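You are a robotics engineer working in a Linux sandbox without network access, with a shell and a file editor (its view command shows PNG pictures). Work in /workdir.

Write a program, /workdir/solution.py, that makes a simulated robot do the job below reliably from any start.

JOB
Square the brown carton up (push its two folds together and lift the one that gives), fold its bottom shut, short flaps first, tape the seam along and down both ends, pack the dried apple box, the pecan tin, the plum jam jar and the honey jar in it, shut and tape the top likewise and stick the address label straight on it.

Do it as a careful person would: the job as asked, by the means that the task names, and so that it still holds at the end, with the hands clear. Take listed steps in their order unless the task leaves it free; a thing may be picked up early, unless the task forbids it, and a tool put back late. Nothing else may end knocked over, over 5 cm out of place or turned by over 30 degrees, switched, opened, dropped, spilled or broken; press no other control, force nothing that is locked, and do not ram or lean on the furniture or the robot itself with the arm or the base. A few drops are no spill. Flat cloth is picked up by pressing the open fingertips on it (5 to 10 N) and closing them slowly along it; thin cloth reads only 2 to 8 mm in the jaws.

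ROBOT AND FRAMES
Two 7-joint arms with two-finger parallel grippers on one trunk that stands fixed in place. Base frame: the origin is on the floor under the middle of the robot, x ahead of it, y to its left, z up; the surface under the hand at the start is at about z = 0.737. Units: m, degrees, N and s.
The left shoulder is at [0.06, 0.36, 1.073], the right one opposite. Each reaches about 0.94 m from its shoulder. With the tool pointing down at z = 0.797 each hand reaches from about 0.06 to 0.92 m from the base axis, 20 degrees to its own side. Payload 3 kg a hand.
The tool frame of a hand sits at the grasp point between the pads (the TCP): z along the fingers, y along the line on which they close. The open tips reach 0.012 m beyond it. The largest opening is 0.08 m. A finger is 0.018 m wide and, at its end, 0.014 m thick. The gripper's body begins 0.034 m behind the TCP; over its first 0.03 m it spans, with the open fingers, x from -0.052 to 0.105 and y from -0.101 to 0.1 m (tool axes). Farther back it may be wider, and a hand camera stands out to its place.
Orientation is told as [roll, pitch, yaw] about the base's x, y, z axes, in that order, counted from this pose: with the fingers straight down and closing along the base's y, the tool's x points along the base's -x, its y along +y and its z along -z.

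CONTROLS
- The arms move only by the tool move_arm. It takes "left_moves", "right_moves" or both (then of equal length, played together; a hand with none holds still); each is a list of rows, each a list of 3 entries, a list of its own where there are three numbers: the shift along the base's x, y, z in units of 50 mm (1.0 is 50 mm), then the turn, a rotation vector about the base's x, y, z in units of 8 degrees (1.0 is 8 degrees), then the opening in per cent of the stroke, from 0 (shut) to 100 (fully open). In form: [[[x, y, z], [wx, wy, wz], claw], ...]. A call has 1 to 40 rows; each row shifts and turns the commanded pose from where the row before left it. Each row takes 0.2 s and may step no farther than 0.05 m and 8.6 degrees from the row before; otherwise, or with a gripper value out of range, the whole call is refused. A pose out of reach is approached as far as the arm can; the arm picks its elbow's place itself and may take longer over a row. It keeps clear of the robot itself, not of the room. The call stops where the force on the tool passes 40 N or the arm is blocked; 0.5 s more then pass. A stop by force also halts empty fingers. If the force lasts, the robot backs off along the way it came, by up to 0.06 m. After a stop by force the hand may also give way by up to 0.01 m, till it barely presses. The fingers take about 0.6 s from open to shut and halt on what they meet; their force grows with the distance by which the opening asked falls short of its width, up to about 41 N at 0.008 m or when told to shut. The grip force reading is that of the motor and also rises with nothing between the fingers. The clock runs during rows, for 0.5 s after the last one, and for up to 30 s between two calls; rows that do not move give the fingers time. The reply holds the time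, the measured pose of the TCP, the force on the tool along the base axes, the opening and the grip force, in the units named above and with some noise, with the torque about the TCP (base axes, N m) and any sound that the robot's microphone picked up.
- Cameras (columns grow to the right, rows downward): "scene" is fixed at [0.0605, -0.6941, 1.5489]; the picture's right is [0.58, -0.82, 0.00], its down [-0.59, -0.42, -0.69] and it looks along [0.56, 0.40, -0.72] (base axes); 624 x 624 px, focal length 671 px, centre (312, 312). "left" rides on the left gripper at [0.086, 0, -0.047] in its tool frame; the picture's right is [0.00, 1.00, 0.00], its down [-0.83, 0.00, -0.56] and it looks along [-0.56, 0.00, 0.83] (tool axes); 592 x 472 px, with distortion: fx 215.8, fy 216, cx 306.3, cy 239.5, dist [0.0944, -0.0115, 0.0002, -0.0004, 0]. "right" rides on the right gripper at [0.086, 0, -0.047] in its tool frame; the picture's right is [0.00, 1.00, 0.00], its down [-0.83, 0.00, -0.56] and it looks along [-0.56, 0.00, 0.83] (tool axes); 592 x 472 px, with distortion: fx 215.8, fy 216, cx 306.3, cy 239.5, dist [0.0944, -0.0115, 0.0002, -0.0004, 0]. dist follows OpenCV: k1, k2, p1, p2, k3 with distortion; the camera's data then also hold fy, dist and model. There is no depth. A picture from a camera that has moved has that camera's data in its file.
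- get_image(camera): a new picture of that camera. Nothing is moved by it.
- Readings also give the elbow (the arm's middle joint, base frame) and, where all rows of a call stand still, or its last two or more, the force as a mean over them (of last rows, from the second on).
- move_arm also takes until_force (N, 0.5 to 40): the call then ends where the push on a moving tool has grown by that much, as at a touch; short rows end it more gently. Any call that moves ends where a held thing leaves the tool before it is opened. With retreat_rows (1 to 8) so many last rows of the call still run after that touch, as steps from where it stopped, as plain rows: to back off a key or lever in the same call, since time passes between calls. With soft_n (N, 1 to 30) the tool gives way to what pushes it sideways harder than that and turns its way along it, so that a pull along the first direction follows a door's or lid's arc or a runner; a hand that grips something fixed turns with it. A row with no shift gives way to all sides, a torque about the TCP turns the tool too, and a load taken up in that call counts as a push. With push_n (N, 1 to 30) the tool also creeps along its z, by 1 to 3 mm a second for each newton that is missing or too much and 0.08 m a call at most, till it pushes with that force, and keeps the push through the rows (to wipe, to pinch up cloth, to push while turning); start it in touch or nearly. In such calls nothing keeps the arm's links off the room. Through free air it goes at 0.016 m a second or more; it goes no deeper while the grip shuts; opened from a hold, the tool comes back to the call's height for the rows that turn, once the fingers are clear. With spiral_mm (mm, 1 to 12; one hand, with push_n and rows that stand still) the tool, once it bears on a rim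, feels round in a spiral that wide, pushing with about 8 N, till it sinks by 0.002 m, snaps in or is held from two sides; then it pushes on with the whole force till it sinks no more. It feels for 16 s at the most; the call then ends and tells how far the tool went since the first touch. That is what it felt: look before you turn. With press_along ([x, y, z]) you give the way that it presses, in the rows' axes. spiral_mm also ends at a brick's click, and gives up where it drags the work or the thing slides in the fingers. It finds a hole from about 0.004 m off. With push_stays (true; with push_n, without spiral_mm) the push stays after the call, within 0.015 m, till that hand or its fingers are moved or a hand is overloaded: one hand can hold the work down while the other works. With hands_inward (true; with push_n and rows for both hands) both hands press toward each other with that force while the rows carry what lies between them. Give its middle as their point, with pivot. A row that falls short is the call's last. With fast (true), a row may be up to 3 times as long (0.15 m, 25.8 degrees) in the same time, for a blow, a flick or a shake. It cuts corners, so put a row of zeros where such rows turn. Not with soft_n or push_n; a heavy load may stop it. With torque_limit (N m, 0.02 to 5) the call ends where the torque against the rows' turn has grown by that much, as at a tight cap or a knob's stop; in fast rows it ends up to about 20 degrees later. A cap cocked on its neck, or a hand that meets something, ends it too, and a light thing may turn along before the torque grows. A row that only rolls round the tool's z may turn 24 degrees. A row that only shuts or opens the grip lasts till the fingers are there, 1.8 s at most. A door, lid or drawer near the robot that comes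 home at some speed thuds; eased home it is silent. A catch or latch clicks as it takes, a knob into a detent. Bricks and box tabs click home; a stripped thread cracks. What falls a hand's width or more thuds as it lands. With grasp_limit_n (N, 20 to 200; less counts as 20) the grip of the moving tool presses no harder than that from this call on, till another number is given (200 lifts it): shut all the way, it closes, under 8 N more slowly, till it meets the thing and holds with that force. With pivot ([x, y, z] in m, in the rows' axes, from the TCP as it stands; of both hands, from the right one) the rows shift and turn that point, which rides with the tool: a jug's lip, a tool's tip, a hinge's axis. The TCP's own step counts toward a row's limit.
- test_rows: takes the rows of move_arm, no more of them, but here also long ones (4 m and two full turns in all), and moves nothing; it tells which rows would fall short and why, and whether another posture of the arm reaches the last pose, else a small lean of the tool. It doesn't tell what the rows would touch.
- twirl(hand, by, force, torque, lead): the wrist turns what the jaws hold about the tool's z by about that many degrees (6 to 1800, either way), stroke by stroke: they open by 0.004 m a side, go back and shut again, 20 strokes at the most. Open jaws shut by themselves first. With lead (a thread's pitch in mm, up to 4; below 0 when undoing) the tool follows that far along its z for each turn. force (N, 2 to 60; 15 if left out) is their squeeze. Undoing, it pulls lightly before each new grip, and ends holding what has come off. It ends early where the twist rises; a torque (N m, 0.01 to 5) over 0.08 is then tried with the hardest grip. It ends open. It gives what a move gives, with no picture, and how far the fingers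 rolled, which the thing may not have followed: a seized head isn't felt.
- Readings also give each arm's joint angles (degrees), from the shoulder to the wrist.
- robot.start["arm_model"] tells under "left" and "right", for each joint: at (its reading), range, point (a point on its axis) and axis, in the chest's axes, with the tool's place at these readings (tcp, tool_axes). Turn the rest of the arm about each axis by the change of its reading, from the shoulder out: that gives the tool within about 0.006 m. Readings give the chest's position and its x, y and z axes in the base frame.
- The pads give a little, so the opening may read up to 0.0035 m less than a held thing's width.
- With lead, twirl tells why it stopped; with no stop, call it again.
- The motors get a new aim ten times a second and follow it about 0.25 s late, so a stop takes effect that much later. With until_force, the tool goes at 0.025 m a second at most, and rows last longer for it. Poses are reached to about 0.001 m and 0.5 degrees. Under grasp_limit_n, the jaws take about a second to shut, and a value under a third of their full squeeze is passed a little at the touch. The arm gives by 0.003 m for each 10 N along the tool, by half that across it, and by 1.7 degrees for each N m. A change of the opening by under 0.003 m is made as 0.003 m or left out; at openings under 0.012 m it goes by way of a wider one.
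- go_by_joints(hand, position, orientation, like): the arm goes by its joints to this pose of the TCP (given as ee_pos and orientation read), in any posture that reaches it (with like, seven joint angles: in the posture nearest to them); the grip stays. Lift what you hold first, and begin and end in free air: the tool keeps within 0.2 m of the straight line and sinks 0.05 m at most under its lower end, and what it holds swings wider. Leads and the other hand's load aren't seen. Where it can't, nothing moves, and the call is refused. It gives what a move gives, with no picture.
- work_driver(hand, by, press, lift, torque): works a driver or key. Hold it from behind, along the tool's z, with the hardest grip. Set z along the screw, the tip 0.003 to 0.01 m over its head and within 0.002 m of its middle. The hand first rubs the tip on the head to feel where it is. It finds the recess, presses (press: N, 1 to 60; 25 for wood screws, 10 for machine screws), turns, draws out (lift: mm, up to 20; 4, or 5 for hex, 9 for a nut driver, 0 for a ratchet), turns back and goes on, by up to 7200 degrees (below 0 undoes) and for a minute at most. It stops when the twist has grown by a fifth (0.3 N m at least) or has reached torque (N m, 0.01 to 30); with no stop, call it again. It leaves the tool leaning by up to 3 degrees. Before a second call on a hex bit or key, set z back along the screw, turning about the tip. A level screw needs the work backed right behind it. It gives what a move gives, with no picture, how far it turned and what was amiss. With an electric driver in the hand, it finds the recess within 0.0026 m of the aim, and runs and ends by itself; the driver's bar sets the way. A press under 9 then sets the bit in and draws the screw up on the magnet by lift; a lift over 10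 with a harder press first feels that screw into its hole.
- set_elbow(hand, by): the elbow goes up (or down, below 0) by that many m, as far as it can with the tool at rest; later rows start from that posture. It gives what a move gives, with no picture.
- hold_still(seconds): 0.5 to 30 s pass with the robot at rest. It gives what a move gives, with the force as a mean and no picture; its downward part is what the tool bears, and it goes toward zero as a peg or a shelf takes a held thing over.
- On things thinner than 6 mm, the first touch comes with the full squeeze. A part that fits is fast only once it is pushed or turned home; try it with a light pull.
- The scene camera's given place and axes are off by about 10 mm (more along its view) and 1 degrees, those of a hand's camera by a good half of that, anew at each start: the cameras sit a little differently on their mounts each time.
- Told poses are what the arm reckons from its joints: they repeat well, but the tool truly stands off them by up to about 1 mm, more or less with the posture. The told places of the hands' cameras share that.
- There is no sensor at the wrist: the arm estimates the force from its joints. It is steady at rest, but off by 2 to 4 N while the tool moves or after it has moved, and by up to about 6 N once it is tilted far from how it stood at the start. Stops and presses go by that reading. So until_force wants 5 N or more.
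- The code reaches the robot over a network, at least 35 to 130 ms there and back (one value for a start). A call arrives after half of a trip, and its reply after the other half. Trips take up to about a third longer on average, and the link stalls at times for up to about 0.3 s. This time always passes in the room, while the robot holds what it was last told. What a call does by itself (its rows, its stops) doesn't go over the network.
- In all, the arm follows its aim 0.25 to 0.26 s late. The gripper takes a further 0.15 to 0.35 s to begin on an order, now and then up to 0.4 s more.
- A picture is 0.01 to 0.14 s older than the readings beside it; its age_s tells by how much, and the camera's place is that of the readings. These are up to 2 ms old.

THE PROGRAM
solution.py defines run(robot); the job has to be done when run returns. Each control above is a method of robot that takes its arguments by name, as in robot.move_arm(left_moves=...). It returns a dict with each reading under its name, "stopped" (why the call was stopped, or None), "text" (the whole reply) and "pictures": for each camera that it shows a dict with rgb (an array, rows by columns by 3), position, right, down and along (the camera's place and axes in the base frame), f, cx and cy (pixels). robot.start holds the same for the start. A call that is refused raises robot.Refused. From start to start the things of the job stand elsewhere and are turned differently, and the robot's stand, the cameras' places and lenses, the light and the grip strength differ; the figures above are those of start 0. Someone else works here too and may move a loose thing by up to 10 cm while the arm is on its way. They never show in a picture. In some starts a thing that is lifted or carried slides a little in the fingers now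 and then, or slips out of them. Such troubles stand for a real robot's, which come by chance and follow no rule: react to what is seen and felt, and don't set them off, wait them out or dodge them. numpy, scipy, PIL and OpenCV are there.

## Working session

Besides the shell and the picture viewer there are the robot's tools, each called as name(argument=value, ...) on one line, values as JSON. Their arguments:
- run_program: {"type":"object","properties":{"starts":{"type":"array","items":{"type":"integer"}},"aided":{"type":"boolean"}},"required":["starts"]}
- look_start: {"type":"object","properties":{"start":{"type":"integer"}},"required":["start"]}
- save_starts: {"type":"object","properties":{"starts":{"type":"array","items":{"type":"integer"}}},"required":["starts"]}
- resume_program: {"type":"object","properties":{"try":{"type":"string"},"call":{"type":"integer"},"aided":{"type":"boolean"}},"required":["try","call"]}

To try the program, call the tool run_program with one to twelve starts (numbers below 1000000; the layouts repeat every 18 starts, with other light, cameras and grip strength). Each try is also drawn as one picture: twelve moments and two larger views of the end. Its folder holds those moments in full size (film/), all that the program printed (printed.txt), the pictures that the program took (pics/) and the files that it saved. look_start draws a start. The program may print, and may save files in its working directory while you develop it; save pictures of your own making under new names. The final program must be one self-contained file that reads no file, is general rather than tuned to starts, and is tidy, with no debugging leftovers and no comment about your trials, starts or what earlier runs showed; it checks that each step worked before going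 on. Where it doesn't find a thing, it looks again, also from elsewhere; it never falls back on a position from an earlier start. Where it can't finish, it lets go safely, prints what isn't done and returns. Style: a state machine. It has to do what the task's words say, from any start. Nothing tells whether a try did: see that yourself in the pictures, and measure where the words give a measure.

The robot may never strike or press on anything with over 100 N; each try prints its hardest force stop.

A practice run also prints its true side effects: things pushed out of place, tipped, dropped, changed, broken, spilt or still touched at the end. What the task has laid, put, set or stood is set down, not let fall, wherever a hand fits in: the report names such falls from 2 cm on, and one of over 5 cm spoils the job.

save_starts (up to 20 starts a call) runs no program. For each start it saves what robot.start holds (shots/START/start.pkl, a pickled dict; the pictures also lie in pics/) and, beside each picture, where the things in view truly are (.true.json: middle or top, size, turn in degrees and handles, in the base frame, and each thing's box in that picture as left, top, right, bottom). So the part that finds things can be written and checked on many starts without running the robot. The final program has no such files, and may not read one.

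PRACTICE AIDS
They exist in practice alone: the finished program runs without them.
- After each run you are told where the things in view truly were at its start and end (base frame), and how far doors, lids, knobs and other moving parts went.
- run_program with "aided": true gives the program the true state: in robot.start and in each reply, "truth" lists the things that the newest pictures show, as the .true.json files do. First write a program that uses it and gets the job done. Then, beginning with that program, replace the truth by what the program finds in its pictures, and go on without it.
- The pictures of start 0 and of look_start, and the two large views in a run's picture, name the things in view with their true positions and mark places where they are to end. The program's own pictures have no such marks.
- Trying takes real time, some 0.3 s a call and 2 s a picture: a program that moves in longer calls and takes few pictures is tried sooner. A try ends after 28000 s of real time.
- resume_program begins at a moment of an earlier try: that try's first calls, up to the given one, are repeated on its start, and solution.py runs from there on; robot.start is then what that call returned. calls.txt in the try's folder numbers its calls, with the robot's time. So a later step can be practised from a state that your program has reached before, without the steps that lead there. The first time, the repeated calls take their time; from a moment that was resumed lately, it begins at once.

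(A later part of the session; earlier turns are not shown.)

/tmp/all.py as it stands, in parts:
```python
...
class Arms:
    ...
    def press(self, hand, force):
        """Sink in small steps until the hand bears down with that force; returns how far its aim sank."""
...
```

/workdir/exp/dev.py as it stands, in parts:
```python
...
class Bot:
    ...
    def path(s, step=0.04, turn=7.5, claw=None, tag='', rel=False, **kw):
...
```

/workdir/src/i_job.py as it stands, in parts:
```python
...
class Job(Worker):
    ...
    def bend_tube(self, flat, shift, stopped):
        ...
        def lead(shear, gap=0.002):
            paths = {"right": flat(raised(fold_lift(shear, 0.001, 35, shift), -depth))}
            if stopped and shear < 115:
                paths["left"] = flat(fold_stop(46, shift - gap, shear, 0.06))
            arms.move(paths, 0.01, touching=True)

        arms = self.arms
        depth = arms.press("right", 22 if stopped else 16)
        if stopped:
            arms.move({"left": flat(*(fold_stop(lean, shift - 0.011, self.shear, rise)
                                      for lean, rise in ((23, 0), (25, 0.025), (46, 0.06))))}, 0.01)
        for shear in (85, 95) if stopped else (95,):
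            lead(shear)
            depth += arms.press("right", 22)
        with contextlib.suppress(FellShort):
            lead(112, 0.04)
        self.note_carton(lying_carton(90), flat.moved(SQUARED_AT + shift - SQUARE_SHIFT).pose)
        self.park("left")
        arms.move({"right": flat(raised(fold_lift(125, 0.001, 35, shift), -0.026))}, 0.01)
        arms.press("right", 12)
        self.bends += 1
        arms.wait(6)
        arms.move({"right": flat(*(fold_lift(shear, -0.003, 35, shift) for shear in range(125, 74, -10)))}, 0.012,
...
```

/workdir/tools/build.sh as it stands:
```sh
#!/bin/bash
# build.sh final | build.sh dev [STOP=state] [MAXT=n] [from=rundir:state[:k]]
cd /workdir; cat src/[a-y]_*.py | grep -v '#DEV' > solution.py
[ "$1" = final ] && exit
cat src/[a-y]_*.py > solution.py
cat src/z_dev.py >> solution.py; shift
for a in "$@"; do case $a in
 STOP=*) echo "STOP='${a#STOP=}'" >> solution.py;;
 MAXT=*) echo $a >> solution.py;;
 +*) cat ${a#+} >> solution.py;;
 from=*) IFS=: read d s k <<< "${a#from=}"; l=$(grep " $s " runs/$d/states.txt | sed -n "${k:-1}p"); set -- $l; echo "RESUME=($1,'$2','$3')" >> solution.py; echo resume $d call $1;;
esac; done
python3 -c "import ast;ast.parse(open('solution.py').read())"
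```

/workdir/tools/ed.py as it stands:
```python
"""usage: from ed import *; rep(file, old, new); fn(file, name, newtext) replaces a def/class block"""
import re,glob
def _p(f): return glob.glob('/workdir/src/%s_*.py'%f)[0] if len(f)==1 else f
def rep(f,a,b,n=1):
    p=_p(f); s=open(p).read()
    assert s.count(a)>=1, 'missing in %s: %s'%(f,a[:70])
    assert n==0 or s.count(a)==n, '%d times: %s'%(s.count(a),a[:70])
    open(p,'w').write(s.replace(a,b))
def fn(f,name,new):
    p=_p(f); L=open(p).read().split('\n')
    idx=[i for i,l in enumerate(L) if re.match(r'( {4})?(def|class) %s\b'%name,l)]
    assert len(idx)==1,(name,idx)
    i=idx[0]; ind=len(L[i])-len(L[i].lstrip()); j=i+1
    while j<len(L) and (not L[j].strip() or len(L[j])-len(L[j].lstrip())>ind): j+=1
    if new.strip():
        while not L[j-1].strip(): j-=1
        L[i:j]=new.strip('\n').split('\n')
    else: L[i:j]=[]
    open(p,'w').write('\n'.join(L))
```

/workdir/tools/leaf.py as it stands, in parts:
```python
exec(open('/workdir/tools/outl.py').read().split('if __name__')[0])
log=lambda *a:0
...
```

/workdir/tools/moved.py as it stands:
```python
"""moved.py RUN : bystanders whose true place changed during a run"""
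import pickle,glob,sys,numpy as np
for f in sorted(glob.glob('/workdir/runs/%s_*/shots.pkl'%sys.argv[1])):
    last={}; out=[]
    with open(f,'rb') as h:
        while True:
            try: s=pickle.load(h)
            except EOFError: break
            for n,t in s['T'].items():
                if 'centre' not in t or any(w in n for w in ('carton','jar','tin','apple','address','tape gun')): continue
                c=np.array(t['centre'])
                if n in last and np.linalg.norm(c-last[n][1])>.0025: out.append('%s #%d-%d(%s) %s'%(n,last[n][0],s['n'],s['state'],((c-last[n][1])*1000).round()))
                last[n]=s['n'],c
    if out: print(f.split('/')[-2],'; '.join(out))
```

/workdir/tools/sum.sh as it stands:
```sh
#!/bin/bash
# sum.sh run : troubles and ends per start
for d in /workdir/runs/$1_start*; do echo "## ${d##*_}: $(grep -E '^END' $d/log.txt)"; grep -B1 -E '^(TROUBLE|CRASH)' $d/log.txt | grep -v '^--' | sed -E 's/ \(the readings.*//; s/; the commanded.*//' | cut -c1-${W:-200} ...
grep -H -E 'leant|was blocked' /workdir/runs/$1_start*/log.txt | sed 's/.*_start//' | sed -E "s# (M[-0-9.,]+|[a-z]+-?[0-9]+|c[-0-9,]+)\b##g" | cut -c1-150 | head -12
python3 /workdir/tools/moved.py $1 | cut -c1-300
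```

```bash
cd /workdir && cat tools/sq.sh; for r in 071 072 073; do for d in runs/${r}_start*; do echo -n "${d##*/} $(grep -c 'TROUBLE square' $d/log.txt) | "; done; done; echo; for d in runs/073_start*; do if grep -q 'TROUBLE square' $d/log.txt; then echo "## $d"; grep -B12 -m1 'TROUBLE square' $d/log.txt | grep -v joints | sed -E 's/ w40//g; s/ M[-0-9.,]+//g; s/ t0//' | cut -c1-150 | tail -9; fi; done
```

```text
#!/bin/bash
awk '/== square/{p=1} /== stand/{exit} p' /workdir/runs/$1_start$2/log.txt | grep -v -E '^#[0-9]+ (pic|>look|>park|park|back_off|fold|>open_tube|lift) ' | sed -E 's/ w40//g; s/ y-[0-9]+//; s/_tube//' | cut -c1-170 | grep -v -E '^#.* lw([2-9]|[2-5][0-9]) '
071_start1004 0 | 071_start1012 0 | 071_start1014 4 | 071_start1017 0 | 071_start1025 0 | 071_start1040 0 | 072_start1004 0 | 072_start1009 0 | 072_start1011 1 | 072_start1022 0 | 072_start1032 6 | 072_start1035 0 | 072_start1043 0 | 072_start1058 0 | 073_start1009 0 | 073_start1022 1 | 073_start1026 0 | 073_start1028 0 | 073_start1031 1 | 073_start1032 0 | 073_start1033 0 | 073_start1036 1 | 073_start1038 0 | 073_start1042 1 | 
## runs/073_start1022
#82 open_tube L 490,-233,752 F-1,18,-1 | R 492,-575,895 F2,-11,14 lw62   
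#83 open_tube L 491,-233,754 F0,14,1 | R 491,-552,906 F1,-11,17 lw72   
#84 open_tube L 491,-232,754 F2,15,2 | R 491,-531,912 F2,-13,19 lw79   
#85 bend_tube L 489,-232,800 F-1,5,2 e5 lw77   
#86 bend_tube L 489,-232,801 F-0,8,2 e4 | R 491,-505,917 F-1,-8,17 lw85   
#87 bend_tube R 491,-505,916 F-2,-8,24 lw85   
#88 bend_tube L 489,-221,800 F-1,6,1 e4 | R 491,-475,916 F-2,-3,22 e4 lw96   
#89 bend_tube L 489,-220,800 F-0,3,2 e58 | R 491,-475,913 F1,-2,-1 e47 lw96  !! stopped in row 1 (right hand): the force on the tool passed its limit 
TROUBLE square stopped in row 1 (right hand): the force on the tool passed its limit at 40 N (the readings are from after the stop); the commanded pos
## runs/073_start1031
#91 open_tube L 542,-12,766 F3,18,-2 | R 551,-379,892 F-1,-13,10 lw52   
#92 open_tube L 543,-32,767 F0,18,-0 | R 551,-373,910 F-0,-12,14 e3 lw63   
#93 open_tube L 542,-32,768 F1,14,0 | R 551,-350,921 F-2,-12,22 lw72   
#94 open_tube L 543,-31,767 F1,13,-1 | R 550,-331,927 F-1,-14,20 lw79   
#95 bend_tube L 540,-35,815 F1,-1,0 e8 lw78   
#96 bend_tube L 542,-31,816 F1,7,-1 e3 | R 550,-304,931 F-0,-8,22 lw85   
#97 bend_tube L 541,-20,814 F-0,7,-2 | R 549,-273,931 F-4,-4,20 e4 lw96   
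#98 bend_tube L 540,1,812 F0,1,-2 e37 | R 547,-253,920 F-2,-2,2 e25 lw102  !! stopped in row 4 (right hand): the force on the tool passed its limit at
TROUBLE square stopped in row 4 (right hand): the force on the tool passed its limit at 40 N (the readings are from after the stop); the commanded pos
## runs/073_start1036
#72 open_tube L 476,-81,749 F-0,16,-2 | R 493,-423,892 F-0,-15,15 lw62   
#73 open_tube L 476,-81,750 F-1,16,-3 | R 492,-399,903 F-2,-11,20 lw72   
#74 open_tube L 477,-80,749 F1,18,-4 | R 491,-379,909 F-2,-16,17 lw79   
#75 bend_tube R 491,-379,909 F-3,-17,24 lw79   
#76 bend_tube L 475,-83,796 F-1,-0,-3 e6 lw77   
#77 bend_tube L 476,-80,798 F-1,8,-1 e3 | R 490,-353,913 F-2,-9,25 e3 lw85   
#78 bend_tube L 475,-69,797 F1,10,-5 | R 488,-322,913 F-4,-5,24 e4 lw96   
#79 bend_tube L 477,-68,796 F2,2,-4 e57 | R 488,-323,911 F-2,-3,-2 e47 lw96  !! stopped in row 2 (right hand): the force on the tool passed its limit 
TROUBLE square stopped in row 2 (right hand): the force on the tool passed its limit at 40 N (the readings are from after the stop); the commanded pos
## runs/073_start1042
#85 fold R 695,-407,806 F5,-14,3 lw19 c612,-131,741 y-73  
#86 open_tube L 575,-14,756 F-6,16,-2 | R 693,-401,837 F4,-17,6 lw31 c613,-138,743 y-73 t1  
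#87 open_tube L 585,-42,757 F-5,19,-2 | R 696,-412,863 F3,-16,10 lw41 c622,-167,744 y-73 t1  
#88 open_tube L 593,-70,759 F-6,19,-1 | R 699,-421,884 F5,-15,13 lw52 c631,-196,745 y-73 t2  
#89 open_tube L 598,-88,758 F-5,18,-2 | R 698,-416,901 F4,-12,16 lw62 c636,-215,746 y-73 t2  
#90 open_tube L 598,-89,758 F-4,17,-2 | R 691,-394,913 F4,-11,19 lw72 c637,-217,746 y-73 t3  
#91 open_tube L 599,-88,760 F-4,16,-1 | R 685,-375,919 F2,-13,20 lw79 c637,-217,748 y-73 t3  
#92 bend_tube L 596,-83,780 F-0,3,-1 e25 lw76 c634,-207,741 y-73 !! stopped in row 6 (right hand): the force on the tool passed its limit at 40 N (the
TROUBLE square stopped in row 6 (right hand): the force on the tool passed its limit at 40 N (the readings are from after the stop); the commanded pos
```

```bash
cd /workdir && cat > /tmp/e.py <<'EOF'
import sys; sys.path.insert(0,'/workdir/tools')
from ed import *
rep('i','''        for shear in (85, 95) if stopped else (95,):
            lead(shear)
            depth += arms.press("right", 22)
''','''            lead(85)
            depth += arms.press("right", 22)
        lead(95)
        depth += arms.press("right", 17) - 0.001
''')
EOF
python3 /tmp/e.py; tools/build.sh dev MAXT=6
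```

```text
(no output)
```

run_program(starts=[1080,1083,1084,1087,1088,1089,1091,1093,1095,1097], aided=true)

```text
start 1080: the program ran to its end; ended at 1161 s after 585 calls; force stops 0; side effects: none; picture: runs/078_start1080/film.png
truly, at the start (base frame, m): brown carton middle [0.626, -0.223, 0.745], turned -100.0 degrees; dried apple box middle [0.572, 0.027, 0.761], turned -103.0 degrees; brown carton inside top [0.582, -0.216, 0.832], turned -100.0 degrees; pecan tin middle [0.679, 0.162, 0.759], turned -87.0 degrees; plum jam jar middle [0.661, 0.062, 0.772], turned 106.0 degrees; honey jar middle [0.492, 0.071, 0.772], turned 81.0 degrees; address label middle [0.788, 0.063, 0.819], turned -72.0 degrees; brown carton back bottom flap middle [0.503, -0.374, 0.755], turned to 0.0 degrees (shut 90.0, open 0.0); brown carton front bottom flap middle [0.533, -0.207, 0.745], turned to 0.0 degrees (shut 90.0, open 0.0); brown carton left bottom flap middle [0.543, -0.173, 0.752], turned to 0.0 degrees (shut 90.0, open 0.0); brown carton right bottom flap middle [0.501, -0.409, 0.748], turned to -0.0 degrees (shut 90.0, open 0.0); brown carton back wall middle [0.596, -0.391, 0.755], turned to 178.0 degrees (shut 90.0, open 0.0); label feeder middle [0.812, 0.071, 0.781], turned -72.0 degrees; brown carton left wall middle [0.632, -0.189, 0.752], turned to 2.0 degrees (shut 90.0, open 0.0); brown carton right wall middle [0.589, -0.425, 0.748], turned to 2.0 degrees (shut 90.0, open 0.0); brown carton back top flap middle [0.688, -0.407, 0.755], turned to 0.0 degrees (shut 90.0, open 0.0)
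truly, at the end (base frame, m): brown carton middle [0.572, -0.276, 0.796], turned -173.0 degrees; address label middle [0.556, -0.146, 0.848], turned -83.0 degrees; red tape gun middle [0.585, -0.609, 0.773], turned -17.0 degrees
truly, parts that move: brown carton back bottom flap turns from 90 (shut) to 0 (open) degrees: 0 at the start, 0 to 90.3 on the way, 90 at the end; brown carton front bottom flap turns from 90 (shut) to 0 (open) degrees: 0 at the start, 0 to 90.3 on the way, 90 at the end; brown carton left bottom flap turns from 90 (shut) to 0 (open) degrees: 0 at the start, 0 to 147.2 on the way, 89.7 at the end; brown carton right bottom flap turns from 90 (shut) to 0 (open) degrees: -0 at the start, -0 to 145.6 on the way, 89.7 at the end; brown carton back wall turns from 90 (shut) to 0 (open) degrees: 178 at the start, 45 to 178 on the way, 92.3 at the end; brown carton left wall turns from 90 (shut) to 0 (open) degrees: 2 at the start, 2 to 135 on the way, 87.7 at the end; brown carton right wall turns from 90 (shut) to 0 (open) degrees: 2 at the start, 2 to 135 on the way, 87.7 at the end; brown carton back top flap turns from 90 (shut) to 0 (open) degrees: 0 at the start, -5.5 to 90.3 on the way, 90.2 at the end
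The carton is packed, taped and labelled.

start 1083: the program ran to its end; ended at 1179 s after 609 calls; force stops 0; side effects: none; picture: runs/078_start1083/film.png
truly, at the start (base frame, m): brown carton middle [0.637, -0.069, 0.737], turned -83.0 degrees; dried apple box middle [0.53, 0.323, 0.753], turned 49.0 degrees; brown carton inside top [0.593, -0.075, 0.824], turned -83.0 degrees; pecan tin middle [0.662, 0.188, 0.751], turned 19.0 degrees; plum jam jar middle [0.627, 0.27, 0.764], turned 92.0 degrees; honey jar middle [0.555, 0.163, 0.764], turned 120.0 degrees; address label middle [0.788, 0.193, 0.811], turned -109.0 degrees; brown carton back bottom flap middle [0.565, -0.25, 0.747], turned to 0.0 degrees (shut 90.0, open 0.0); brown carton front bottom flap middle [0.544, -0.081, 0.737], turned to 0.0 degrees (shut 90.0, open 0.0); brown carton left bottom flap middle [0.543, -0.046, 0.744], turned to 0.0 degrees (shut 90.0, open 0.0); brown carton back wall middle [0.659, -0.238, 0.747], turned to 178.0 degrees (shut 90.0, open 0.0); brown carton left wall middle [0.633, -0.034, 0.744], turned to 2.0 degrees (shut 90.0, open 0.0); brown carton back top flap middle [0.752, -0.226, 0.747], turned to 0.0 degrees (shut 90.0, open 0.0); brown carton front top flap middle [0.73, -0.057, 0.737], turned to 0.0 degrees (shut 90.0, open 0.0); brown carton left top flap middle [0.722, -0.023, 0.744], turned to 0.0 degrees (shut 90.0, open 0.0); label feeder middle [0.812, 0.185, 0.773], turned -109.0 degrees
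truly, at the end (base frame, m): brown carton middle [0.598, -0.296, 0.788], turned 174.0 degrees; address label middle [0.61, -0.167, 0.84], turned -96.0 degrees
truly, parts that move: brown carton back bottom flap turns from 90 (shut) to 0 (open) degrees: 0 at the start, 0 to 90.3 on the way, 90 at the end; brown carton front bottom flap turns from 90 (shut) to 0 (open) degrees: 0 at the start, -0.2 to 90.3 on the way, 90 at the end; brown carton left bottom flap turns from 90 (shut) to 0 (open) degrees: 0 at the start, 0 to 145.5 on the way, 89.7 at the end; brown carton back wall turns from 90 (shut) to 0 (open) degrees: 178 at the start, 45 to 178 on the way, 92.3 at the end; brown carton left wall turns from 90 (shut) to 0 (open) degrees: 2 at the start, 2 to 135 on the way, 87.7 at the end; brown carton back top flap turns from 90 (shut) to 0 (open) degrees: 0 at the start, -5.6 to 90.3 on the way, 90.2 at the end; brown carton front top flap turns from 90 (shut) to 0 (open) degrees: 0 at the start, -85.8 to 90.3 on the way, 90.2 at the end; brown carton left top flap turns from 90 (shut) to 0 (open) degrees: 0 at the start, -1 to 135.9 on the way, 90 at the end
Trying to pack the goods: the right hand did not get where it was sent
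Backing off: the right hand did not get where it was sent
The carton is packed, taped and labelled.

start 1084: the program ran to its end; ended at 1224 s after 625 calls; force stops 0; side effects: none; picture: runs/078_start1084/film.png
truly, at the start (base frame, m): brown carton middle [0.693, -0.065, 0.732], turned -73.0 degrees; dried apple box middle [0.564, 0.147, 0.747], turned -101.0 degrees; brown carton inside top [0.651, -0.078, 0.819], turned -73.0 degrees; pecan tin middle [0.559, 0.279, 0.745], turned -96.0 degrees; plum jam jar middle [0.5, 0.03, 0.759], turned -50.0 degrees; honey jar middle [0.708, 0.142, 0.759], turned 117.0 degrees; address label middle [0.712, 0.28, 0.806], turned -99.0 degrees; label feeder middle [0.737, 0.276, 0.768], turned -99.0 degrees; brown carton back bottom flap middle [0.653, -0.255, 0.742], turned to 0.0 degrees (shut 90.0, open 0.0); brown carton back wall middle [0.743, -0.228, 0.742], turned to 178.0 degrees (shut 90.0, open 0.0); brown carton right bottom flap middle [0.667, -0.288, 0.735], turned to -0.0 degrees (shut 90.0, open 0.0); brown carton right wall middle [0.753, -0.262, 0.735], turned to 2.0 degrees (shut 90.0, open 0.0); brown carton front bottom flap middle [0.604, -0.093, 0.732], turned to 0.0 degrees (shut 90.0, open 0.0); brown carton left bottom flap middle [0.597, -0.058, 0.739], turned to 0.0 degrees (shut 90.0, open 0.0); brown carton left wall middle [0.683, -0.032, 0.739], turned to 2.0 degrees (shut 90.0, open 0.0); brown carton back top flap middle [0.833, -0.2, 0.742], turned to 0.0 degrees (shut 90.0, open 0.0)
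truly, at the end (base frame, m): brown carton middle [0.603, -0.275, 0.783], turned 172.0 degrees; address label middle [0.62, -0.145, 0.835], turned -98.0 degrees
truly, parts that move: brown carton back bottom flap turns from 90 (shut) to 0 (open) degrees: 0 at the start, 0 to 90.3 on the way, 90 at the end; brown carton back wall turns from 90 (shut) to 0 (open) degrees: 178 at the start, 45 to 178 on the way, 92 at the end; brown carton right bottom flap turns from 90 (shut) to 0 (open) degrees: -0 at the start, -0 to 144.8 on the way, 89.7 at the end; brown carton right wall turns from 90 (shut) to 0 (open) degrees: 2 at the start, 2 to 135 on the way, 88 at the end; brown carton front bottom flap turns from 90 (shut) to 0 (open) degrees: 0 at the start, 0 to 90.3 on the way, 90 at the end; brown carton left bottom flap turns from 90 (shut) to 0 (open) degrees: 0 at the start, 0 to 146.7 on the way, 89.7 at the end; brown carton left wall turns from 90 (shut) to 0 (open) degrees: 2 at the start, 2 to 135 on the way, 88 at the end; brown carton back top flap turns from 90 (shut) to 0 (open) degrees: 0 at the start, -5.3 to 90.3 on the way, 90.2 at the end
Trying to make room for the carton: stopped in row 4 (left hand): the held thing left the tool; the commanded pose is now the measured one
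The carton is packed, taped and labelled.

start 1087: the program ran to its end; ended at 1181 s after 595 calls; force stops 0; side effects: none; picture: runs/078_start1087/film.png
truly, at the start (base frame, m): brown carton middle [0.65, -0.17, 0.74], turned -122.0 degrees; dried apple box middle [0.461, 0.055, 0.756], turned -97.0 degrees; brown carton inside top [0.612, -0.146, 0.827], turned -122.0 degrees; pecan tin middle [0.513, 0.206, 0.754], turned 119.0 degrees; plum jam jar middle [0.414, 0.244, 0.767], turned 98.0 degrees; honey jar middle [0.452, -0.095, 0.767], turned -88.0 degrees; address label middle [0.697, 0.105, 0.814], turned -69.0 degrees; brown carton back top flap middle [0.641, -0.364, 0.75], turned to 0.0 degrees (shut 90.0, open 0.0); brown carton back wall middle [0.561, -0.314, 0.75], turned to 178.0 degrees (shut 90.0, open 0.0); brown carton right top flap middle [0.619, -0.392, 0.743], turned to -0.0 degrees (shut 90.0, open 0.0); brown carton right wall middle [0.542, -0.344, 0.743], turned to 2.0 degrees (shut 90.0, open 0.0); label feeder middle [0.722, 0.114, 0.776], turned -69.0 degrees; brown carton front top flap middle [0.73, -0.219, 0.74], turned to 0.0 degrees (shut 90.0, open 0.0); brown carton back bottom flap middle [0.481, -0.265, 0.75], turned to 0.0 degrees (shut 90.0, open 0.0); brown carton left top flap middle [0.745, -0.187, 0.747], turned to 0.0 degrees (shut 90.0, open 0.0); brown carton left wall middle [0.669, -0.14, 0.747], turned to 2.0 degrees (shut 90.0, open 0.0)
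truly, at the end (base frame, m): brown carton middle [0.551, -0.355, 0.791], turned -175.0 degrees; address label middle [0.54, -0.225, 0.843], turned -86.0 degrees; strainer hopper middle [0.621, 0.583, 0.775], turned -87.0 degrees; red tape gun middle [0.638, -0.546, 0.768], turned 24.0 degrees; brown carton front top flap middle [0.548, -0.312, 0.841], turned to 90.2 degrees (shut 90.0, open 0.0)
truly, parts that move: brown carton back top flap turns from 90 (shut) to 0 (open) degrees: 0 at the start, -5.8 to 90.3 on the way, 90.2 at the end; brown carton back wall turns from 90 (shut) to 0 (open) degrees: 178 at the start, 45 to 178 on the way, 92.2 at the end; brown carton right top flap turns from 90 (shut) to 0 (open) degrees: -0 at the start, -0.2 to 134.9 on the way, 90 at the end; brown carton right wall turns from 90 (shut) to 0 (open) degrees: 2 at the start, 2 to 135 on the way, 87.8 at the end; brown carton front top flap turns from 90 (shut) to 0 (open) degrees: 0 at the start, -85.6 to 90.3 on the way, 90.2 at the end; brown carton back bottom flap turns from 90 (shut) to 0 (open) degrees: 0 at the start, 0 to 90.3 on the way, 90 at the end; brown carton left top flap turns from 90 (shut) to 0 (open) degrees: 0 at the start, -0.5 to 132.5 on the way, 90 at the end; brown carton left wall turns from 90 (shut) to 0 (open) degrees: 2 at the start, 2 to 135 on the way, 87.8 at the end
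The carton is packed, taped and labelled.

start 1088: the program ran to its end; ended at 1113 s after 566 calls; force stops 0; side effects: none; picture: runs/078_start1088/film.png
truly, at the start (base frame, m): brown carton middle [0.581, -0.105, 0.744], turned -85.0 degrees; dried apple box middle [0.516, 0.069, 0.759], turned -172.0 degrees; brown carton inside top [0.536, -0.11, 0.831], turned -85.0 degrees; pecan tin middle [0.562, 0.171, 0.757], turned -90.0 degrees; plum jam jar middle [0.567, 0.27, 0.771], turned -176.0 degrees; honey jar middle [0.41, 0.239, 0.771], turned 2.0 degrees; address label middle [0.645, 0.167, 0.818], turned -85.0 degrees; label feeder middle [0.671, 0.169, 0.78], turned -85.0 degrees; brown carton left wall middle [0.578, -0.07, 0.751], turned to 2.0 degrees (shut 90.0, open 0.0); brown carton left top flap middle [0.667, -0.062, 0.751], turned to 0.0 degrees (shut 90.0, open 0.0); brown carton front top flap middle [0.674, -0.097, 0.744], turned to 0.0 degrees (shut 90.0, open 0.0); brown carton back wall middle [0.597, -0.275, 0.754], turned to 178.0 degrees (shut 90.0, open 0.0); brown carton left bottom flap middle [0.488, -0.079, 0.751], turned to 0.0 degrees (shut 90.0, open 0.0); brown carton back top flap middle [0.69, -0.266, 0.754], turned to 0.0 degrees (shut 90.0, open 0.0); brown carton front bottom flap middle [0.487, -0.114, 0.744], turned to 0.0 degrees (shut 90.0, open 0.0); brown carton back bottom flap middle [0.504, -0.283, 0.754], turned to 0.0 degrees (shut 90.0, open 0.0)
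truly, at the end (base frame, m): brown carton middle [0.548, -0.188, 0.795], turned -166.0 degrees; address label middle [0.516, -0.06, 0.847], turned -76.0 degrees; red tape gun middle [0.63, -0.52, 0.771], turned 16.0 degrees
truly, parts that move: brown carton left wall turns from 90 (shut) to 0 (open) degrees: 2 at the start, 2 to 135 on the way, 87.7 at the end; brown carton left top flap turns from 90 (shut) to 0 (open) degrees: 0 at the start, 0 to 131.1 on the way, 90 at the end; brown carton front top flap turns from 90 (shut) to 0 (open) degrees: 0 at the start, -85.7 to 90.3 on the way, 90.2 at the end; brown carton back wall turns from 90 (shut) to 0 (open) degrees: 178 at the start, 45 to 178 on the way, 92.3 at the end; brown carton left bottom flap turns from 90 (shut) to 0 (open) degrees: 0 at the start, 0 to 147.2 on the way, 89.7 at the end; brown carton back top flap turns from 90 (shut) to 0 (open) degrees: 0 at the start, -5.1 to 90.3 on the way, 90.2 at the end; brown carton front bottom flap turns from 90 (shut) to 0 (open) degrees: 0 at the start, -0.3 to 90.3 on the way, 90 at the end; brown carton back bottom flap turns from 90 (shut) to 0 (open) degrees: 0 at the start, 0 to 90.3 on the way, 90 at the end
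The carton is packed, taped and labelled.

start 1089: the program ran to its end; ended at 1191 s after 579 calls; force stops 0; side effects: none; picture: runs/078_start1089/film.png
truly, at the start (base frame, m): brown carton middle [0.593, -0.285, 0.75], turned -94.0 degrees; dried apple box middle [0.54, 0.137, 0.765], turned -176.0 degrees; brown carton inside top [0.548, -0.282, 0.836], turned -94.0 degrees; pecan tin middle [0.601, 0.01, 0.763], turned 22.0 degrees; plum jam jar middle [0.474, -0.06, 0.776], turned -155.0 degrees; honey jar middle [0.611, -0.112, 0.776], turned -3.0 degrees; address label middle [0.721, 0.023, 0.823], turned -77.0 degrees; brown carton back bottom flap middle [0.487, -0.448, 0.759], turned to 0.0 degrees (shut 90.0, open 0.0); brown carton back wall middle [0.581, -0.455, 0.759], turned to 178.0 degrees (shut 90.0, open 0.0); brown carton front bottom flap middle [0.499, -0.279, 0.75], turned to 0.0 degrees (shut 90.0, open 0.0); brown carton left bottom flap middle [0.505, -0.244, 0.756], turned to 0.0 degrees (shut 90.0, open 0.0); brown carton back top flap middle [0.674, -0.461, 0.759], turned to 0.0 degrees (shut 90.0, open 0.0); brown carton left wall middle [0.595, -0.25, 0.756], turned to 2.0 degrees (shut 90.0, open 0.0); brown carton front top flap middle [0.686, -0.292, 0.75], turned to 0.0 degrees (shut 90.0, open 0.0); brown carton left top flap middle [0.685, -0.257, 0.756], turned to 0.0 degrees (shut 90.0, open 0.0); label feeder middle [0.746, 0.028, 0.785], turned -77.0 degrees
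truly, at the end (base frame, m): brown carton middle [0.551, -0.301, 0.8], turned -172.0 degrees; address label middle [0.532, -0.171, 0.853], turned -81.0 degrees; red tape gun middle [0.528, -0.689, 0.777], turned 9.0 degrees
truly, parts that move: brown carton back bottom flap turns from 90 (shut) to 0 (open) degrees: 0 at the start, 0 to 90.3 on the way, 90 at the end; brown carton back wall turns from 90 (shut) to 0 (open) degrees: 178 at the start, 45 to 178 on the way, 92.3 at the end; brown carton front bottom flap turns from 90 (shut) to 0 (open) degrees: 0 at the start, 0 to 90.3 on the way, 90 at the end; brown carton left bottom flap turns from 90 (shut) to 0 (open) degrees: 0 at the start, 0 to 146.6 on the way, 89.7 at the end; brown carton back top flap turns from 90 (shut) to 0 (open) degrees: 0 at the start, -5.5 to 90.3 on the way, 90.2 at the end; brown carton left wall turns from 90 (shut) to 0 (open) degrees: 2 at the start, 2 to 135 on the way, 87.7 at the end; brown carton front top flap turns from 90 (shut) to 0 (open) degrees: 0 at the start, -85.3 to 90.3 on the way, 90.2 at the end; brown carton left top flap turns from 90 (shut) to 0 (open) degrees: 0 at the start, 0 to 132.7 on the way, 90 at the end
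The carton is packed, taped and labelled.

start 1091: the program ran to its end; ended at 1114 s after 556 calls; force stops 0; side effects: none; picture: runs/078_start1091/film.png
truly, at the start (base frame, m): brown carton middle [0.65, -0.242, 0.749], turned -114.0 degrees; dried apple box middle [0.519, 0.06, 0.765], turned -152.0 degrees; brown carton inside top [0.61, -0.224, 0.836], turned -114.0 degrees; pecan tin middle [0.591, 0.176, 0.763], turned 160.0 degrees; plum jam jar middle [0.589, -0.051, 0.776], turned 137.0 degrees; honey jar middle [0.479, 0.164, 0.776], turned 37.0 degrees; address label middle [0.762, -0.025, 0.823], turned -83.0 degrees; brown carton back bottom flap middle [0.494, -0.358, 0.759], turned to 0.0 degrees (shut 90.0, open 0.0); brown carton front bottom flap middle [0.565, -0.203, 0.749], turned to 0.0 degrees (shut 90.0, open 0.0); brown carton left bottom flap middle [0.583, -0.173, 0.756], turned to 0.0 degrees (shut 90.0, open 0.0); label feeder middle [0.788, -0.022, 0.785], turned -83.0 degrees; brown carton right bottom flap middle [0.483, -0.391, 0.752], turned to -0.0 degrees (shut 90.0, open 0.0); brown carton back wall middle [0.58, -0.397, 0.759], turned to 178.0 degrees (shut 90.0, open 0.0); brown carton left wall middle [0.665, -0.21, 0.756], turned to 2.0 degrees (shut 90.0, open 0.0); brown carton right wall middle [0.565, -0.429, 0.752], turned to 2.0 degrees (shut 90.0, open 0.0); brown carton back top flap middle [0.665, -0.436, 0.759], turned to 0.0 degrees (shut 90.0, open 0.0)
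truly, at the end (base frame, m): brown carton middle [0.569, -0.366, 0.8], turned -180.0 degrees; address label middle [0.566, -0.238, 0.853], turned -90.0 degrees; brown carton front top flap middle [0.569, -0.323, 0.851], turned to 90.2 degrees (shut 90.0, open 0.0); red tape gun middle [0.673, -0.621, 0.777], turned -17.0 degrees
truly, parts that move: brown carton back bottom flap turns from 90 (shut) to 0 (open) degrees: 0 at the start, 0 to 90.3 on the way, 90 at the end; brown carton front bottom flap turns from 90 (shut) to 0 (open) degrees: 0 at the start, 0 to 90.3 on the way, 90 at the end; brown carton left bottom flap turns from 90 (shut) to 0 (open) degrees: 0 at the start, 0 to 145.1 on the way, 89.7 at the end; brown carton right bottom flap turns from 90 (shut) to 0 (open) degrees: -0 at the start, -0 to 146.7 on the way, 89.7 at the end; brown carton back wall turns from 90 (shut) to 0 (open) degrees: 178 at the start, 45 to 178 on the way, 92.2 at the end; brown carton left wall turns from 90 (shut) to 0 (open) degrees: 2 at the start, 2 to 135 on the way, 87.8 at the end; brown carton right wall turns from 90 (shut) to 0 (open) degrees: 2 at the start, 2 to 135 on the way, 87.8 at the end; brown carton back top flap turns from 90 (shut) to 0 (open) degrees: 0 at the start, -5.4 to 90.3 on the way, 90.2 at the end
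The carton is packed, taped and labelled.

start 1093: the program ran to its end; ended at 1239 s after 635 calls; force stops 2, the hardest at 40 N; side effects: none; picture: runs/078_start1093/film.png
truly, at the start (base frame, m): brown carton middle [0.572, -0.183, 0.737], turned -86.0 degrees; dried apple box middle [0.519, 0.202, 0.753], turned 134.0 degrees; brown carton inside top [0.528, -0.186, 0.824], turned -86.0 degrees; pecan tin middle [0.635, 0.152, 0.751], turned 81.0 degrees; plum jam jar middle [0.611, 0.031, 0.764], turned 94.0 degrees; honey jar middle [0.524, 0.056, 0.764], turned -103.0 degrees; address label middle [0.77, 0.13, 0.811], turned -104.0 degrees; brown carton front bottom flap middle [0.479, -0.189, 0.737], turned to 0.0 degrees (shut 90.0, open 0.0); brown carton left wall middle [0.57, -0.148, 0.744], turned to 2.0 degrees (shut 90.0, open 0.0); brown carton left bottom flap middle [0.48, -0.154, 0.744], turned to 0.0 degrees (shut 90.0, open 0.0); brown carton back wall middle [0.584, -0.352, 0.747], turned to 178.0 degrees (shut 90.0, open 0.0); brown carton back bottom flap middle [0.491, -0.359, 0.747], turned to 0.0 degrees (shut 90.0, open 0.0); brown carton right wall middle [0.587, -0.387, 0.74], turned to 2.0 degrees (shut 90.0, open 0.0); brown carton right bottom flap middle [0.497, -0.394, 0.74], turned to -0.0 degrees (shut 90.0, open 0.0); brown carton front top flap middle [0.666, -0.176, 0.737], turned to 0.0 degrees (shut 90.0, open 0.0); brown carton left top flap middle [0.66, -0.141, 0.744], turned to 0.0 degrees (shut 90.0, open 0.0)
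truly, at the end (base frame, m): brown carton middle [0.581, -0.383, 0.788], turned -178.0 degrees; address label middle [0.583, -0.254, 0.841], turned -88.0 degrees; brown carton front top flap middle [0.58, -0.34, 0.838], turned to 90.2 degrees (shut 90.0, open 0.0); brown carton right top flap middle [0.497, -0.297, 0.835], turned to 90.0 degrees (shut 90.0, open 0.0)
truly, parts that move: brown carton front bottom flap turns from 90 (shut) to 0 (open) degrees: 0 at the start, -0.1 to 90.3 on the way, 90 at the end; brown carton left wall turns from 90 (shut) to 0 (open) degrees: 2 at the start, 2 to 135 on the way, 87.7 at the end; brown carton left bottom flap turns from 90 (shut) to 0 (open) degrees: 0 at the start, 0 to 148.2 on the way, 89.7 at the end; brown carton back wall turns from 90 (shut) to 0 (open) degrees: 178 at the start, 45 to 178 on the way, 92.3 at the end; brown carton back bottom flap turns from 90 (shut) to 0 (open) degrees: 0 at the start, 0 to 90.3 on the way, 90 at the end; brown carton right wall turns from 90 (shut) to 0 (open) degrees: 2 at the start, 2 to 135 on the way, 87.7 at the end; brown carton right bottom flap turns from 90 (shut) to 0 (open) degrees: -0 at the start, -0 to 144.5 on the way, 89.7 at the end; brown carton front top flap turns from 90 (shut) to 0 (open) degrees: 0 at the start, -85.7 to 90.3 on the way, 90.2 at the end
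Trying to square the carton up: stopped in row 3 (right hand): the force on the tool passed its limit at 40 N (the readings are from after the stop); the commanded pose is now the measured one
Trying to square the carton up: stopped in row 3 (right hand): the force on the tool passed its limit at 40 N (the readings are from after the stop); the commanded pose is now the measured one
The carton is packed, taped and labelled.

start 1095: the program ran to its end; ended at 1355 s after 677 calls; force stops 1, the hardest at 40 N; side effects: none; picture: runs/078_start1095/film.png
truly, at the start (base frame, m): brown carton middle [0.733, -0.28, 0.751], turned -114.0 degrees; dried apple box middle [0.571, 0.111, 0.766], turned -20.0 degrees; brown carton inside top [0.692, -0.261, 0.837], turned -114.0 degrees; pecan tin middle [0.714, 0.053, 0.764], turned -134.0 degrees; plum jam jar middle [0.881, -0.159, 0.777], turned -37.0 degrees; honey jar middle [0.576, -0.004, 0.777], turned -103.0 degrees; address label middle [0.837, 0.005, 0.824], turned -79.0 degrees; brown carton back bottom flap middle [0.577, -0.396, 0.761], turned to 0.0 degrees (shut 90.0, open 0.0); brown carton right bottom flap middle [0.566, -0.429, 0.754], turned to -0.0 degrees (shut 90.0, open 0.0); brown carton back wall middle [0.662, -0.434, 0.761], turned to 178.0 degrees (shut 90.0, open 0.0); brown carton right wall middle [0.648, -0.467, 0.754], turned to 2.0 degrees (shut 90.0, open 0.0); brown carton front bottom flap middle [0.647, -0.241, 0.751], turned to 0.0 degrees (shut 90.0, open 0.0); brown carton back top flap middle [0.748, -0.473, 0.761], turned to 0.0 degrees (shut 90.0, open 0.0); brown carton right top flap middle [0.73, -0.503, 0.754], turned to -0.0 degrees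 (shut 90.0, open 0.0); brown carton left bottom flap middle [0.665, -0.21, 0.758], turned to 0.0 degrees (shut 90.0, open 0.0); brown carton left wall middle [0.747, -0.248, 0.758], turned to 2.0 degrees (shut 90.0, open 0.0)
truly, at the end (base frame, m): brown carton middle [0.642, -0.33, 0.801], turned -177.0 degrees; address label middle [0.637, -0.2, 0.854], turned -87.0 degrees
truly, parts that move: brown carton back bottom flap turns from 90 (shut) to 0 (open) degrees: 0 at the start, 0 to 90.3 on the way, 90 at the end; brown carton right bottom flap turns from 90 (shut) to 0 (open) degrees: -0 at the start, -0 to 144.9 on the way, 89.7 at the end; brown carton back wall turns from 90 (shut) to 0 (open) degrees: 178 at the start, 45 to 178 on the way, 92.3 at the end; brown carton right wall turns from 90 (shut) to 0 (open) degrees: 2 at the start, 2 to 135 on the way, 87.7 at the end; brown carton front bottom flap turns from 90 (shut) to 0 (open) degrees: 0 at the start, 0 to 90.3 on the way, 90 at the end; brown carton back top flap turns from 90 (shut) to 0 (open) degrees: 0 at the start, -5.4 to 90.3 on the way, 90.2 at the end; brown carton right top flap turns from 90 (shut) to 0 (open) degrees: -0 at the start, -0.1 to 134.2 on the way, 90 at the end; brown carton left bottom flap turns from 90 (shut) to 0 (open) degrees: 0 at the start, -0.4 to 145.2 on the way, 89.7 at the end
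Trying to square the carton up: stopped in row 4 (right hand): the force on the tool passed its limit at 40 N (the readings are from after the stop); the commanded pose is now the measured one
The carton is packed, taped and labelled.

start 1097: the program ran to its end; ended at 1165 s after 587 calls; force stops 0; side effects: none; picture: runs/078_start1097/film.png
truly, at the start (base frame, m): brown carton middle [0.495, -0.173, 0.748], turned -94.0 degrees; dried apple box middle [0.4, 0.125, 0.763], turned -91.0 degrees; brown carton inside top [0.451, -0.17, 0.835], turned -94.0 degrees; pecan tin middle [0.503, 0.151, 0.761], turned -2.0 degrees; plum jam jar middle [0.503, 0.234, 0.775], turned -37.0 degrees; honey jar middle [0.397, 0.006, 0.775], turned 71.0 degrees; address label middle [0.616, 0.051, 0.821], turned -90.0 degrees; label feeder middle [0.642, 0.05, 0.784], turned -90.0 degrees; brown carton back top flap middle [0.578, -0.349, 0.758], turned to 0.0 degrees (shut 90.0, open 0.0); brown carton right top flap middle [0.571, -0.383, 0.751], turned to -0.0 degrees (shut 90.0, open 0.0); brown carton back wall middle [0.484, -0.342, 0.758], turned to 178.0 degrees (shut 90.0, open 0.0); brown carton right wall middle [0.482, -0.378, 0.751], turned to 2.0 degrees (shut 90.0, open 0.0); leaflet middle [0.873, -0.362, 0.879], turned -95.0 degrees; brown carton back bottom flap middle [0.39, -0.336, 0.758], turned to 0.0 degrees (shut 90.0, open 0.0); brown carton front top flap middle [0.589, -0.179, 0.748], turned to 0.0 degrees (shut 90.0, open 0.0); brown carton left wall middle [0.497, -0.138, 0.755], turned to 2.0 degrees (shut 90.0, open 0.0)
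truly, at the end (base frame, m): brown carton middle [0.541, -0.338, 0.798], turned -176.0 degrees; address label middle [0.531, -0.208, 0.851], turned -85.0 degrees; red tape gun middle [0.549, -0.615, 0.775], turned 22.0 degrees; strainer hopper middle [0.613, 0.565, 0.782], turned -91.0 degrees
truly, parts that move: brown carton back top flap turns from 90 (shut) to 0 (open) degrees: 0 at the start, -5.8 to 90.3 on the way, 90.2 at the end; brown carton right top flap turns from 90 (shut) to 0 (open) degrees: -0 at the start, -0.3 to 133.8 on the way, 90 at the end; brown carton back wall turns from 90 (shut) to 0 (open) degrees: 178 at the start, 45 to 178 on the way, 92.2 at the end; brown carton right wall turns from 90 (shut) to 0 (open) degrees: 2 at the start, 2 to 135 on the way, 87.8 at the end; brown carton back bottom flap turns from 90 (shut) to 0 (open) degrees: 0 at the start, 0 to 90.3 on the way, 90 at the end; brown carton front top flap turns from 90 (shut) to 0 (open) degrees: 0 at the start, -86 to 90.3 on the way, 90.2 at the end; brown carton left wall turns from 90 (shut) to 0 (open) degrees: 2 at the start, 2 to 135 on the way, 87.8 at the end; brown carton right bottom flap turns from 90 (shut) to 0 (open) degrees: -0 at the start, -0 to 145.7 on the way, 89.7 at the end
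Trying to make room for the carton: stopped in row 4 (left hand): the held thing left the tool; the commanded pose is now the measured one
The carton is packed, taped and labelled.
```

```bash
cd /workdir; W=170 tools/sum.sh 078; grep -B10 -A8 -m1 "TROUBLE pack" runs/078_start1083/log.txt | sed -E 's/ [a-z]{2,3}-?[0-9]+\b//g; s/ c[-0-9,]+ y-?[0-9]+ t[0-9]+//' | cut -c1-260
```

```text
## start1080: END press_label t1161 real1601
## start1083: END press_label t1179 real1603
    joints 19,22,18,111,-9,48,-17
TROUBLE pack the right hand did not get where it was sent
## start1084: END press_label t1224 real1683
#47 take L 564,149,787 F0,-0,-0 w32 lw2 c693,-65,732 y-73 t0 !! stopped in row 4 (left hand): the held thing left the tool
TROUBLE lay_out stopped in row 4 (left hand): the held thing left the tool
## start1087: END press_label t1181 real1624
## start1088: END press_label t1113 real1564
## start1089: END press_label t1191 real1663
## start1091: END press_label t1114 real1586
## start1093: END press_label t1239 real1706
#71 bend_tube L 566,-116,802 F2,0,0 w40 e7 | R 587,-377,917 F-2,-2,0 w40 e9 lw92  !! stopped in row 3 (right hand): the force on the tool passed its limit at 40 N
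TROUBLE square stopped in row 3 (right hand): the force on the tool passed its limit at 40 N
#92 bend_tube L 567,-118,756 F1,3,3 w40 e45 lw76 c577,-252,737 y-86 t0 !! stopped in row 3 (right hand): the force on the tool passed its limit at 40 N
TROUBLE square stopped in row 3 (right hand): the force on the tool passed its limit at 40 N
## start1095: END press_label t1355 real1811
#116 open_tube L 640,-60,764 F1,4,2 w40 e7 | R 595,-474,829 F0,-2,0 w40 e17 lw18  !! stopped in row 4 (right hand): the force on the tool passed its limit at 40 N
TROUBLE square stopped in row 4 (right hand): the force on the tool passed its limit at 40 N
## start1097: END press_label t1165 real1612
#37 take L 395,6,823 F1,-1,-1 w28 lw2 c495,-173,748 y-94 t0 !! stopped in row 4 (left hand): the held thing left the tool
TROUBLE lay_out stopped in row 4 (left hand): the held thing left the tool
1095/log.txt:#426 take R 898,-420,795 F-1,2,0 !! the right forearm leant on something, up to 4 N 
078_start1089 feeder pane #314-320(pack) [ -3. -39.   0.]
#318 >park R 390,-642,1100 F-1,0,0 w80  
#319 park R 390,-640,1100 F-1,-2,0 w80  GO_BY_JOINTS
    joints -5,-25,-32,136,-14,66,-28
#320 >look L 613,139,1031 F0,-1,2 w80  
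#321 pic left
   see pecan tin 0.576,0.059,63.965 trust 0.89 shape0 err -2,0 -0.0 
#322 >take R 557,-15,964 F-0,-2,-0 w80 e150 !! right hand out of reach, approached as far as the arm can: row 19 (row 19: the arm would meet the other arm; short by 0.008 m and 1.0 degrees) 
    joints 30,16,5,113,-1,50,-21
#323 >take R 561,2,938 F-1,-3,1 w80 e119 !! right hand out of reach, approached as far as the arm can: row 2 (row 2: the arm would meet the other arm; short by 0.007 m and 0.0 degrees) 
    joints 19,22,18,111,-9,48,-17
TROUBLE pack the right hand did not get where it was sent
#324 back_off R 561,2,941 F-1,-2,-1 w80 e37 !! right hand out of reach, approached as far as the arm can: row 1 (row 1: the arm would meet the other arm; short by 0.01 m and 0.0 degrees) 
    joints 19,22,18,111,-9,49,-17
#325 >park L 370,500,1100 F-1,-0,2 w80  
#326 >park R 390,-640,1101 F-1,-1,0 w80  
== pack @326 t649 real863
#327 >look L 569,63,1031 F0,1,2 w80  
#328 pic left
   see pecan tin 0.578,0.060,63.898 trust 0.91 shape0 err -0,1 -0.1 
```

```bash
cd /workdir && for s in 1093 1095; do echo "## $s"; awk '/== square/{p=1} /== stand/{exit} p' runs/078_start$s/log.txt | grep -E "bend_tube|TROUBLE|see carton|open_tube.*lw7" | sed -E 's/ w40//g; s/ M[-0-9.,]+//g; s/ t0//; s/_tube//' | cut -c1-130; done
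```

```text
## 1093
   see carton 0.579,-0.266,-86.073 [2.2] trust 0.84 err 0,1 | lw2
#66 open L 568,-124,754 F-1,15,-0 | R 591,-441,908 F-3,-12,19 lw72   
#67 open L 569,-122,755 F1,11,-1 | R 589,-421,914 F-2,-13,18 lw79   
#68 bend R 589,-421,914 F-2,-13,20 lw79   
#69 bend L 566,-124,802 F3,-1,1 e6 lw78   
#70 bend L 567,-122,802 F1,4,1 e3 | R 588,-395,918 F-3,-7,21 lw85   
#71 bend L 566,-116,802 F2,0,0 e7 | R 587,-377,917 F-2,-2,0 e9 lw92  !! stopped in row 3 (right hand): the force on the tool passe
TROUBLE square stopped in row 3 (right hand): the force on the tool passed its limit at 40 N (the readings are from after the stop
   see carton 0.579,-0.275,-86.002 [27.5] trust 0.88 err 1,1 yaw -0.0 | lw27
#89 open L 569,-124,754 F1,5,0 | R 591,-442,907 F-1,-5,10 lw72 c578,-258,741 y-86 t2  
#90 open L 568,-122,754 F2,8,2 | R 590,-421,913 F0,-7,10 lw79 c577,-258,741 y-86 t2  
#91 bend R 590,-421,913 F-1,-9,20 e4 lw79 c577,-258,741 y-86 t2  
#92 bend L 567,-118,756 F1,3,3 e45 lw76 c577,-252,737 y-86 !! stopped in row 3 (right hand): the force on the tool passed its limi
TROUBLE square stopped in row 3 (right hand): the force on the tool passed its limit at 40 N (the readings are from after the stop
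   see carton 0.580,-0.296,-86.046 [27.7] trust 0.83 err 1,0 yaw -0.0 | lw27
#111 open L 567,-124,754 F0,7,-1 | R 590,-440,907 F-2,-6,11 lw72 c577,-257,741 y-86 t2  
#112 open L 569,-122,754 F-1,7,-2 | R 589,-422,913 F-1,-10,11 lw79 c578,-258,741 y-86 t2  
#113 bend R 589,-422,913 F-3,-11,18 e4 lw79 c578,-258,741 y-86 t2  
#114 bend R 589,-423,912 F-4,-12,21 e5 lw79 c578,-258,741 y-86 t2  
#115 bend L 567,-122,801 F3,-2,0 e3 lw75 c577,-244,737 y-86  
#116 bend L 569,-119,803 F2,6,1 | R 587,-398,911 F-1,-6,8 lw85 c577,-252,737 y-86  
#117 bend R 588,-398,909 F-2,-7,14 lw85 c577,-252,737 y-86  
#118 bend R 588,-398,909 F-5,-8,20 e3 lw86 c577,-252,737 y-86  
#119 bend L 568,-108,801 F1,8,-0 | R 586,-367,909 F-2,-4,18 e3 lw96 c577,-252,737 y-86  
#120 bend L 564,-58,797 F3,-1,1 e4 | R 582,-316,896 F1,2,11 e4 lw114 c577,-252,737 y-86  
#123 bend R 579,-289,858 F-1,0,1 e5 lw134 c577,-265,737 y-86  
#124 bend R 579,-289,856 F-1,0,3 e4 lw135 c577,-265,737 y-86  
#125 bend R 580,-289,855 F-1,-1,10 lw135 c577,-265,737 y-86  
#126 bend L 371,500,1099 F0,-1,1 | R 580,-289,855 F-1,-1,10 lw135 c577,-265,737 y-86  
#127 bend R 588,-429,911 F-1,0,-0 e6  c577,-265,737 y-86  
   see carton 0.578,-0.260,-86.092 [92.5] trust 0.81 err 1,1 yaw -0.1 | lw92
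## 1095
   see carton 0.614,-0.287,-96.268 [2.] trust 0.63 err 1,1 | lw2
TROUBLE square stopped in row 4 (right hand): the force on the tool passed its limit at 40 N (the readings are from after the stop
   see carton 0.609,-0.258,-95.616 [2.2] trust 0.55 err 1,1 | lw2
   see carton 0.609,-0.258,-95.615 [] trust 0.58 err 1,1 | lw2
   see carton 0.609,-0.258,-95.638 [2.1] trust 0.57 err 1,1 | lw2
#165 open L 623,-116,768 F2,9,-0 | R 592,-433,921 F-3,-7,12 lw71   
#166 open L 623,-114,768 F3,10,-1 | R 594,-413,928 F-4,-9,10 lw79   
#167 bend R 594,-413,927 F-6,-11,20 e4 lw79   
#168 bend L 621,-115,815 F1,-0,2 e5 lw77   
#169 bend L 622,-115,816 F2,2,2 e4 | R 597,-387,932 F-2,-5,20 e5 lw85   
#170 bend L 623,-104,815 F1,2,1 e3 | R 600,-358,925 F-0,-2,4 lw97   
#171 bend R 600,-358,923 F-0,-2,9 lw98   
#172 bend R 600,-358,922 F-1,-2,12 lw98   
#173 bend R 600,-357,922 F-5,-2,17 e4 lw98   
#174 bend L 628,-51,810 F1,-2,3 e5 | R 605,-308,907 F0,1,6 e4 lw116   
#177 bend R 605,-281,873 F0,0,2 e4 lw133   
#178 bend R 606,-280,871 F-0,2,2 e3 lw134   
#179 bend R 607,-280,869 F0,2,5 lw135   
#180 bend R 607,-281,868 F-1,2,8 lw135   
#181 bend R 607,-281,868 F-1,-0,12 e4 lw135   
#182 bend L 369,501,1101 F0,1,0 | R 607,-281,868 F-0,-0,12 lw135   
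#183 bend R 592,-421,927 F-1,2,-2 e4 lw93   
   see carton 0.608,-0.250,-95.569 [93.1] trust 0.63 err -0,1 yaw 0.4 | lw93
```

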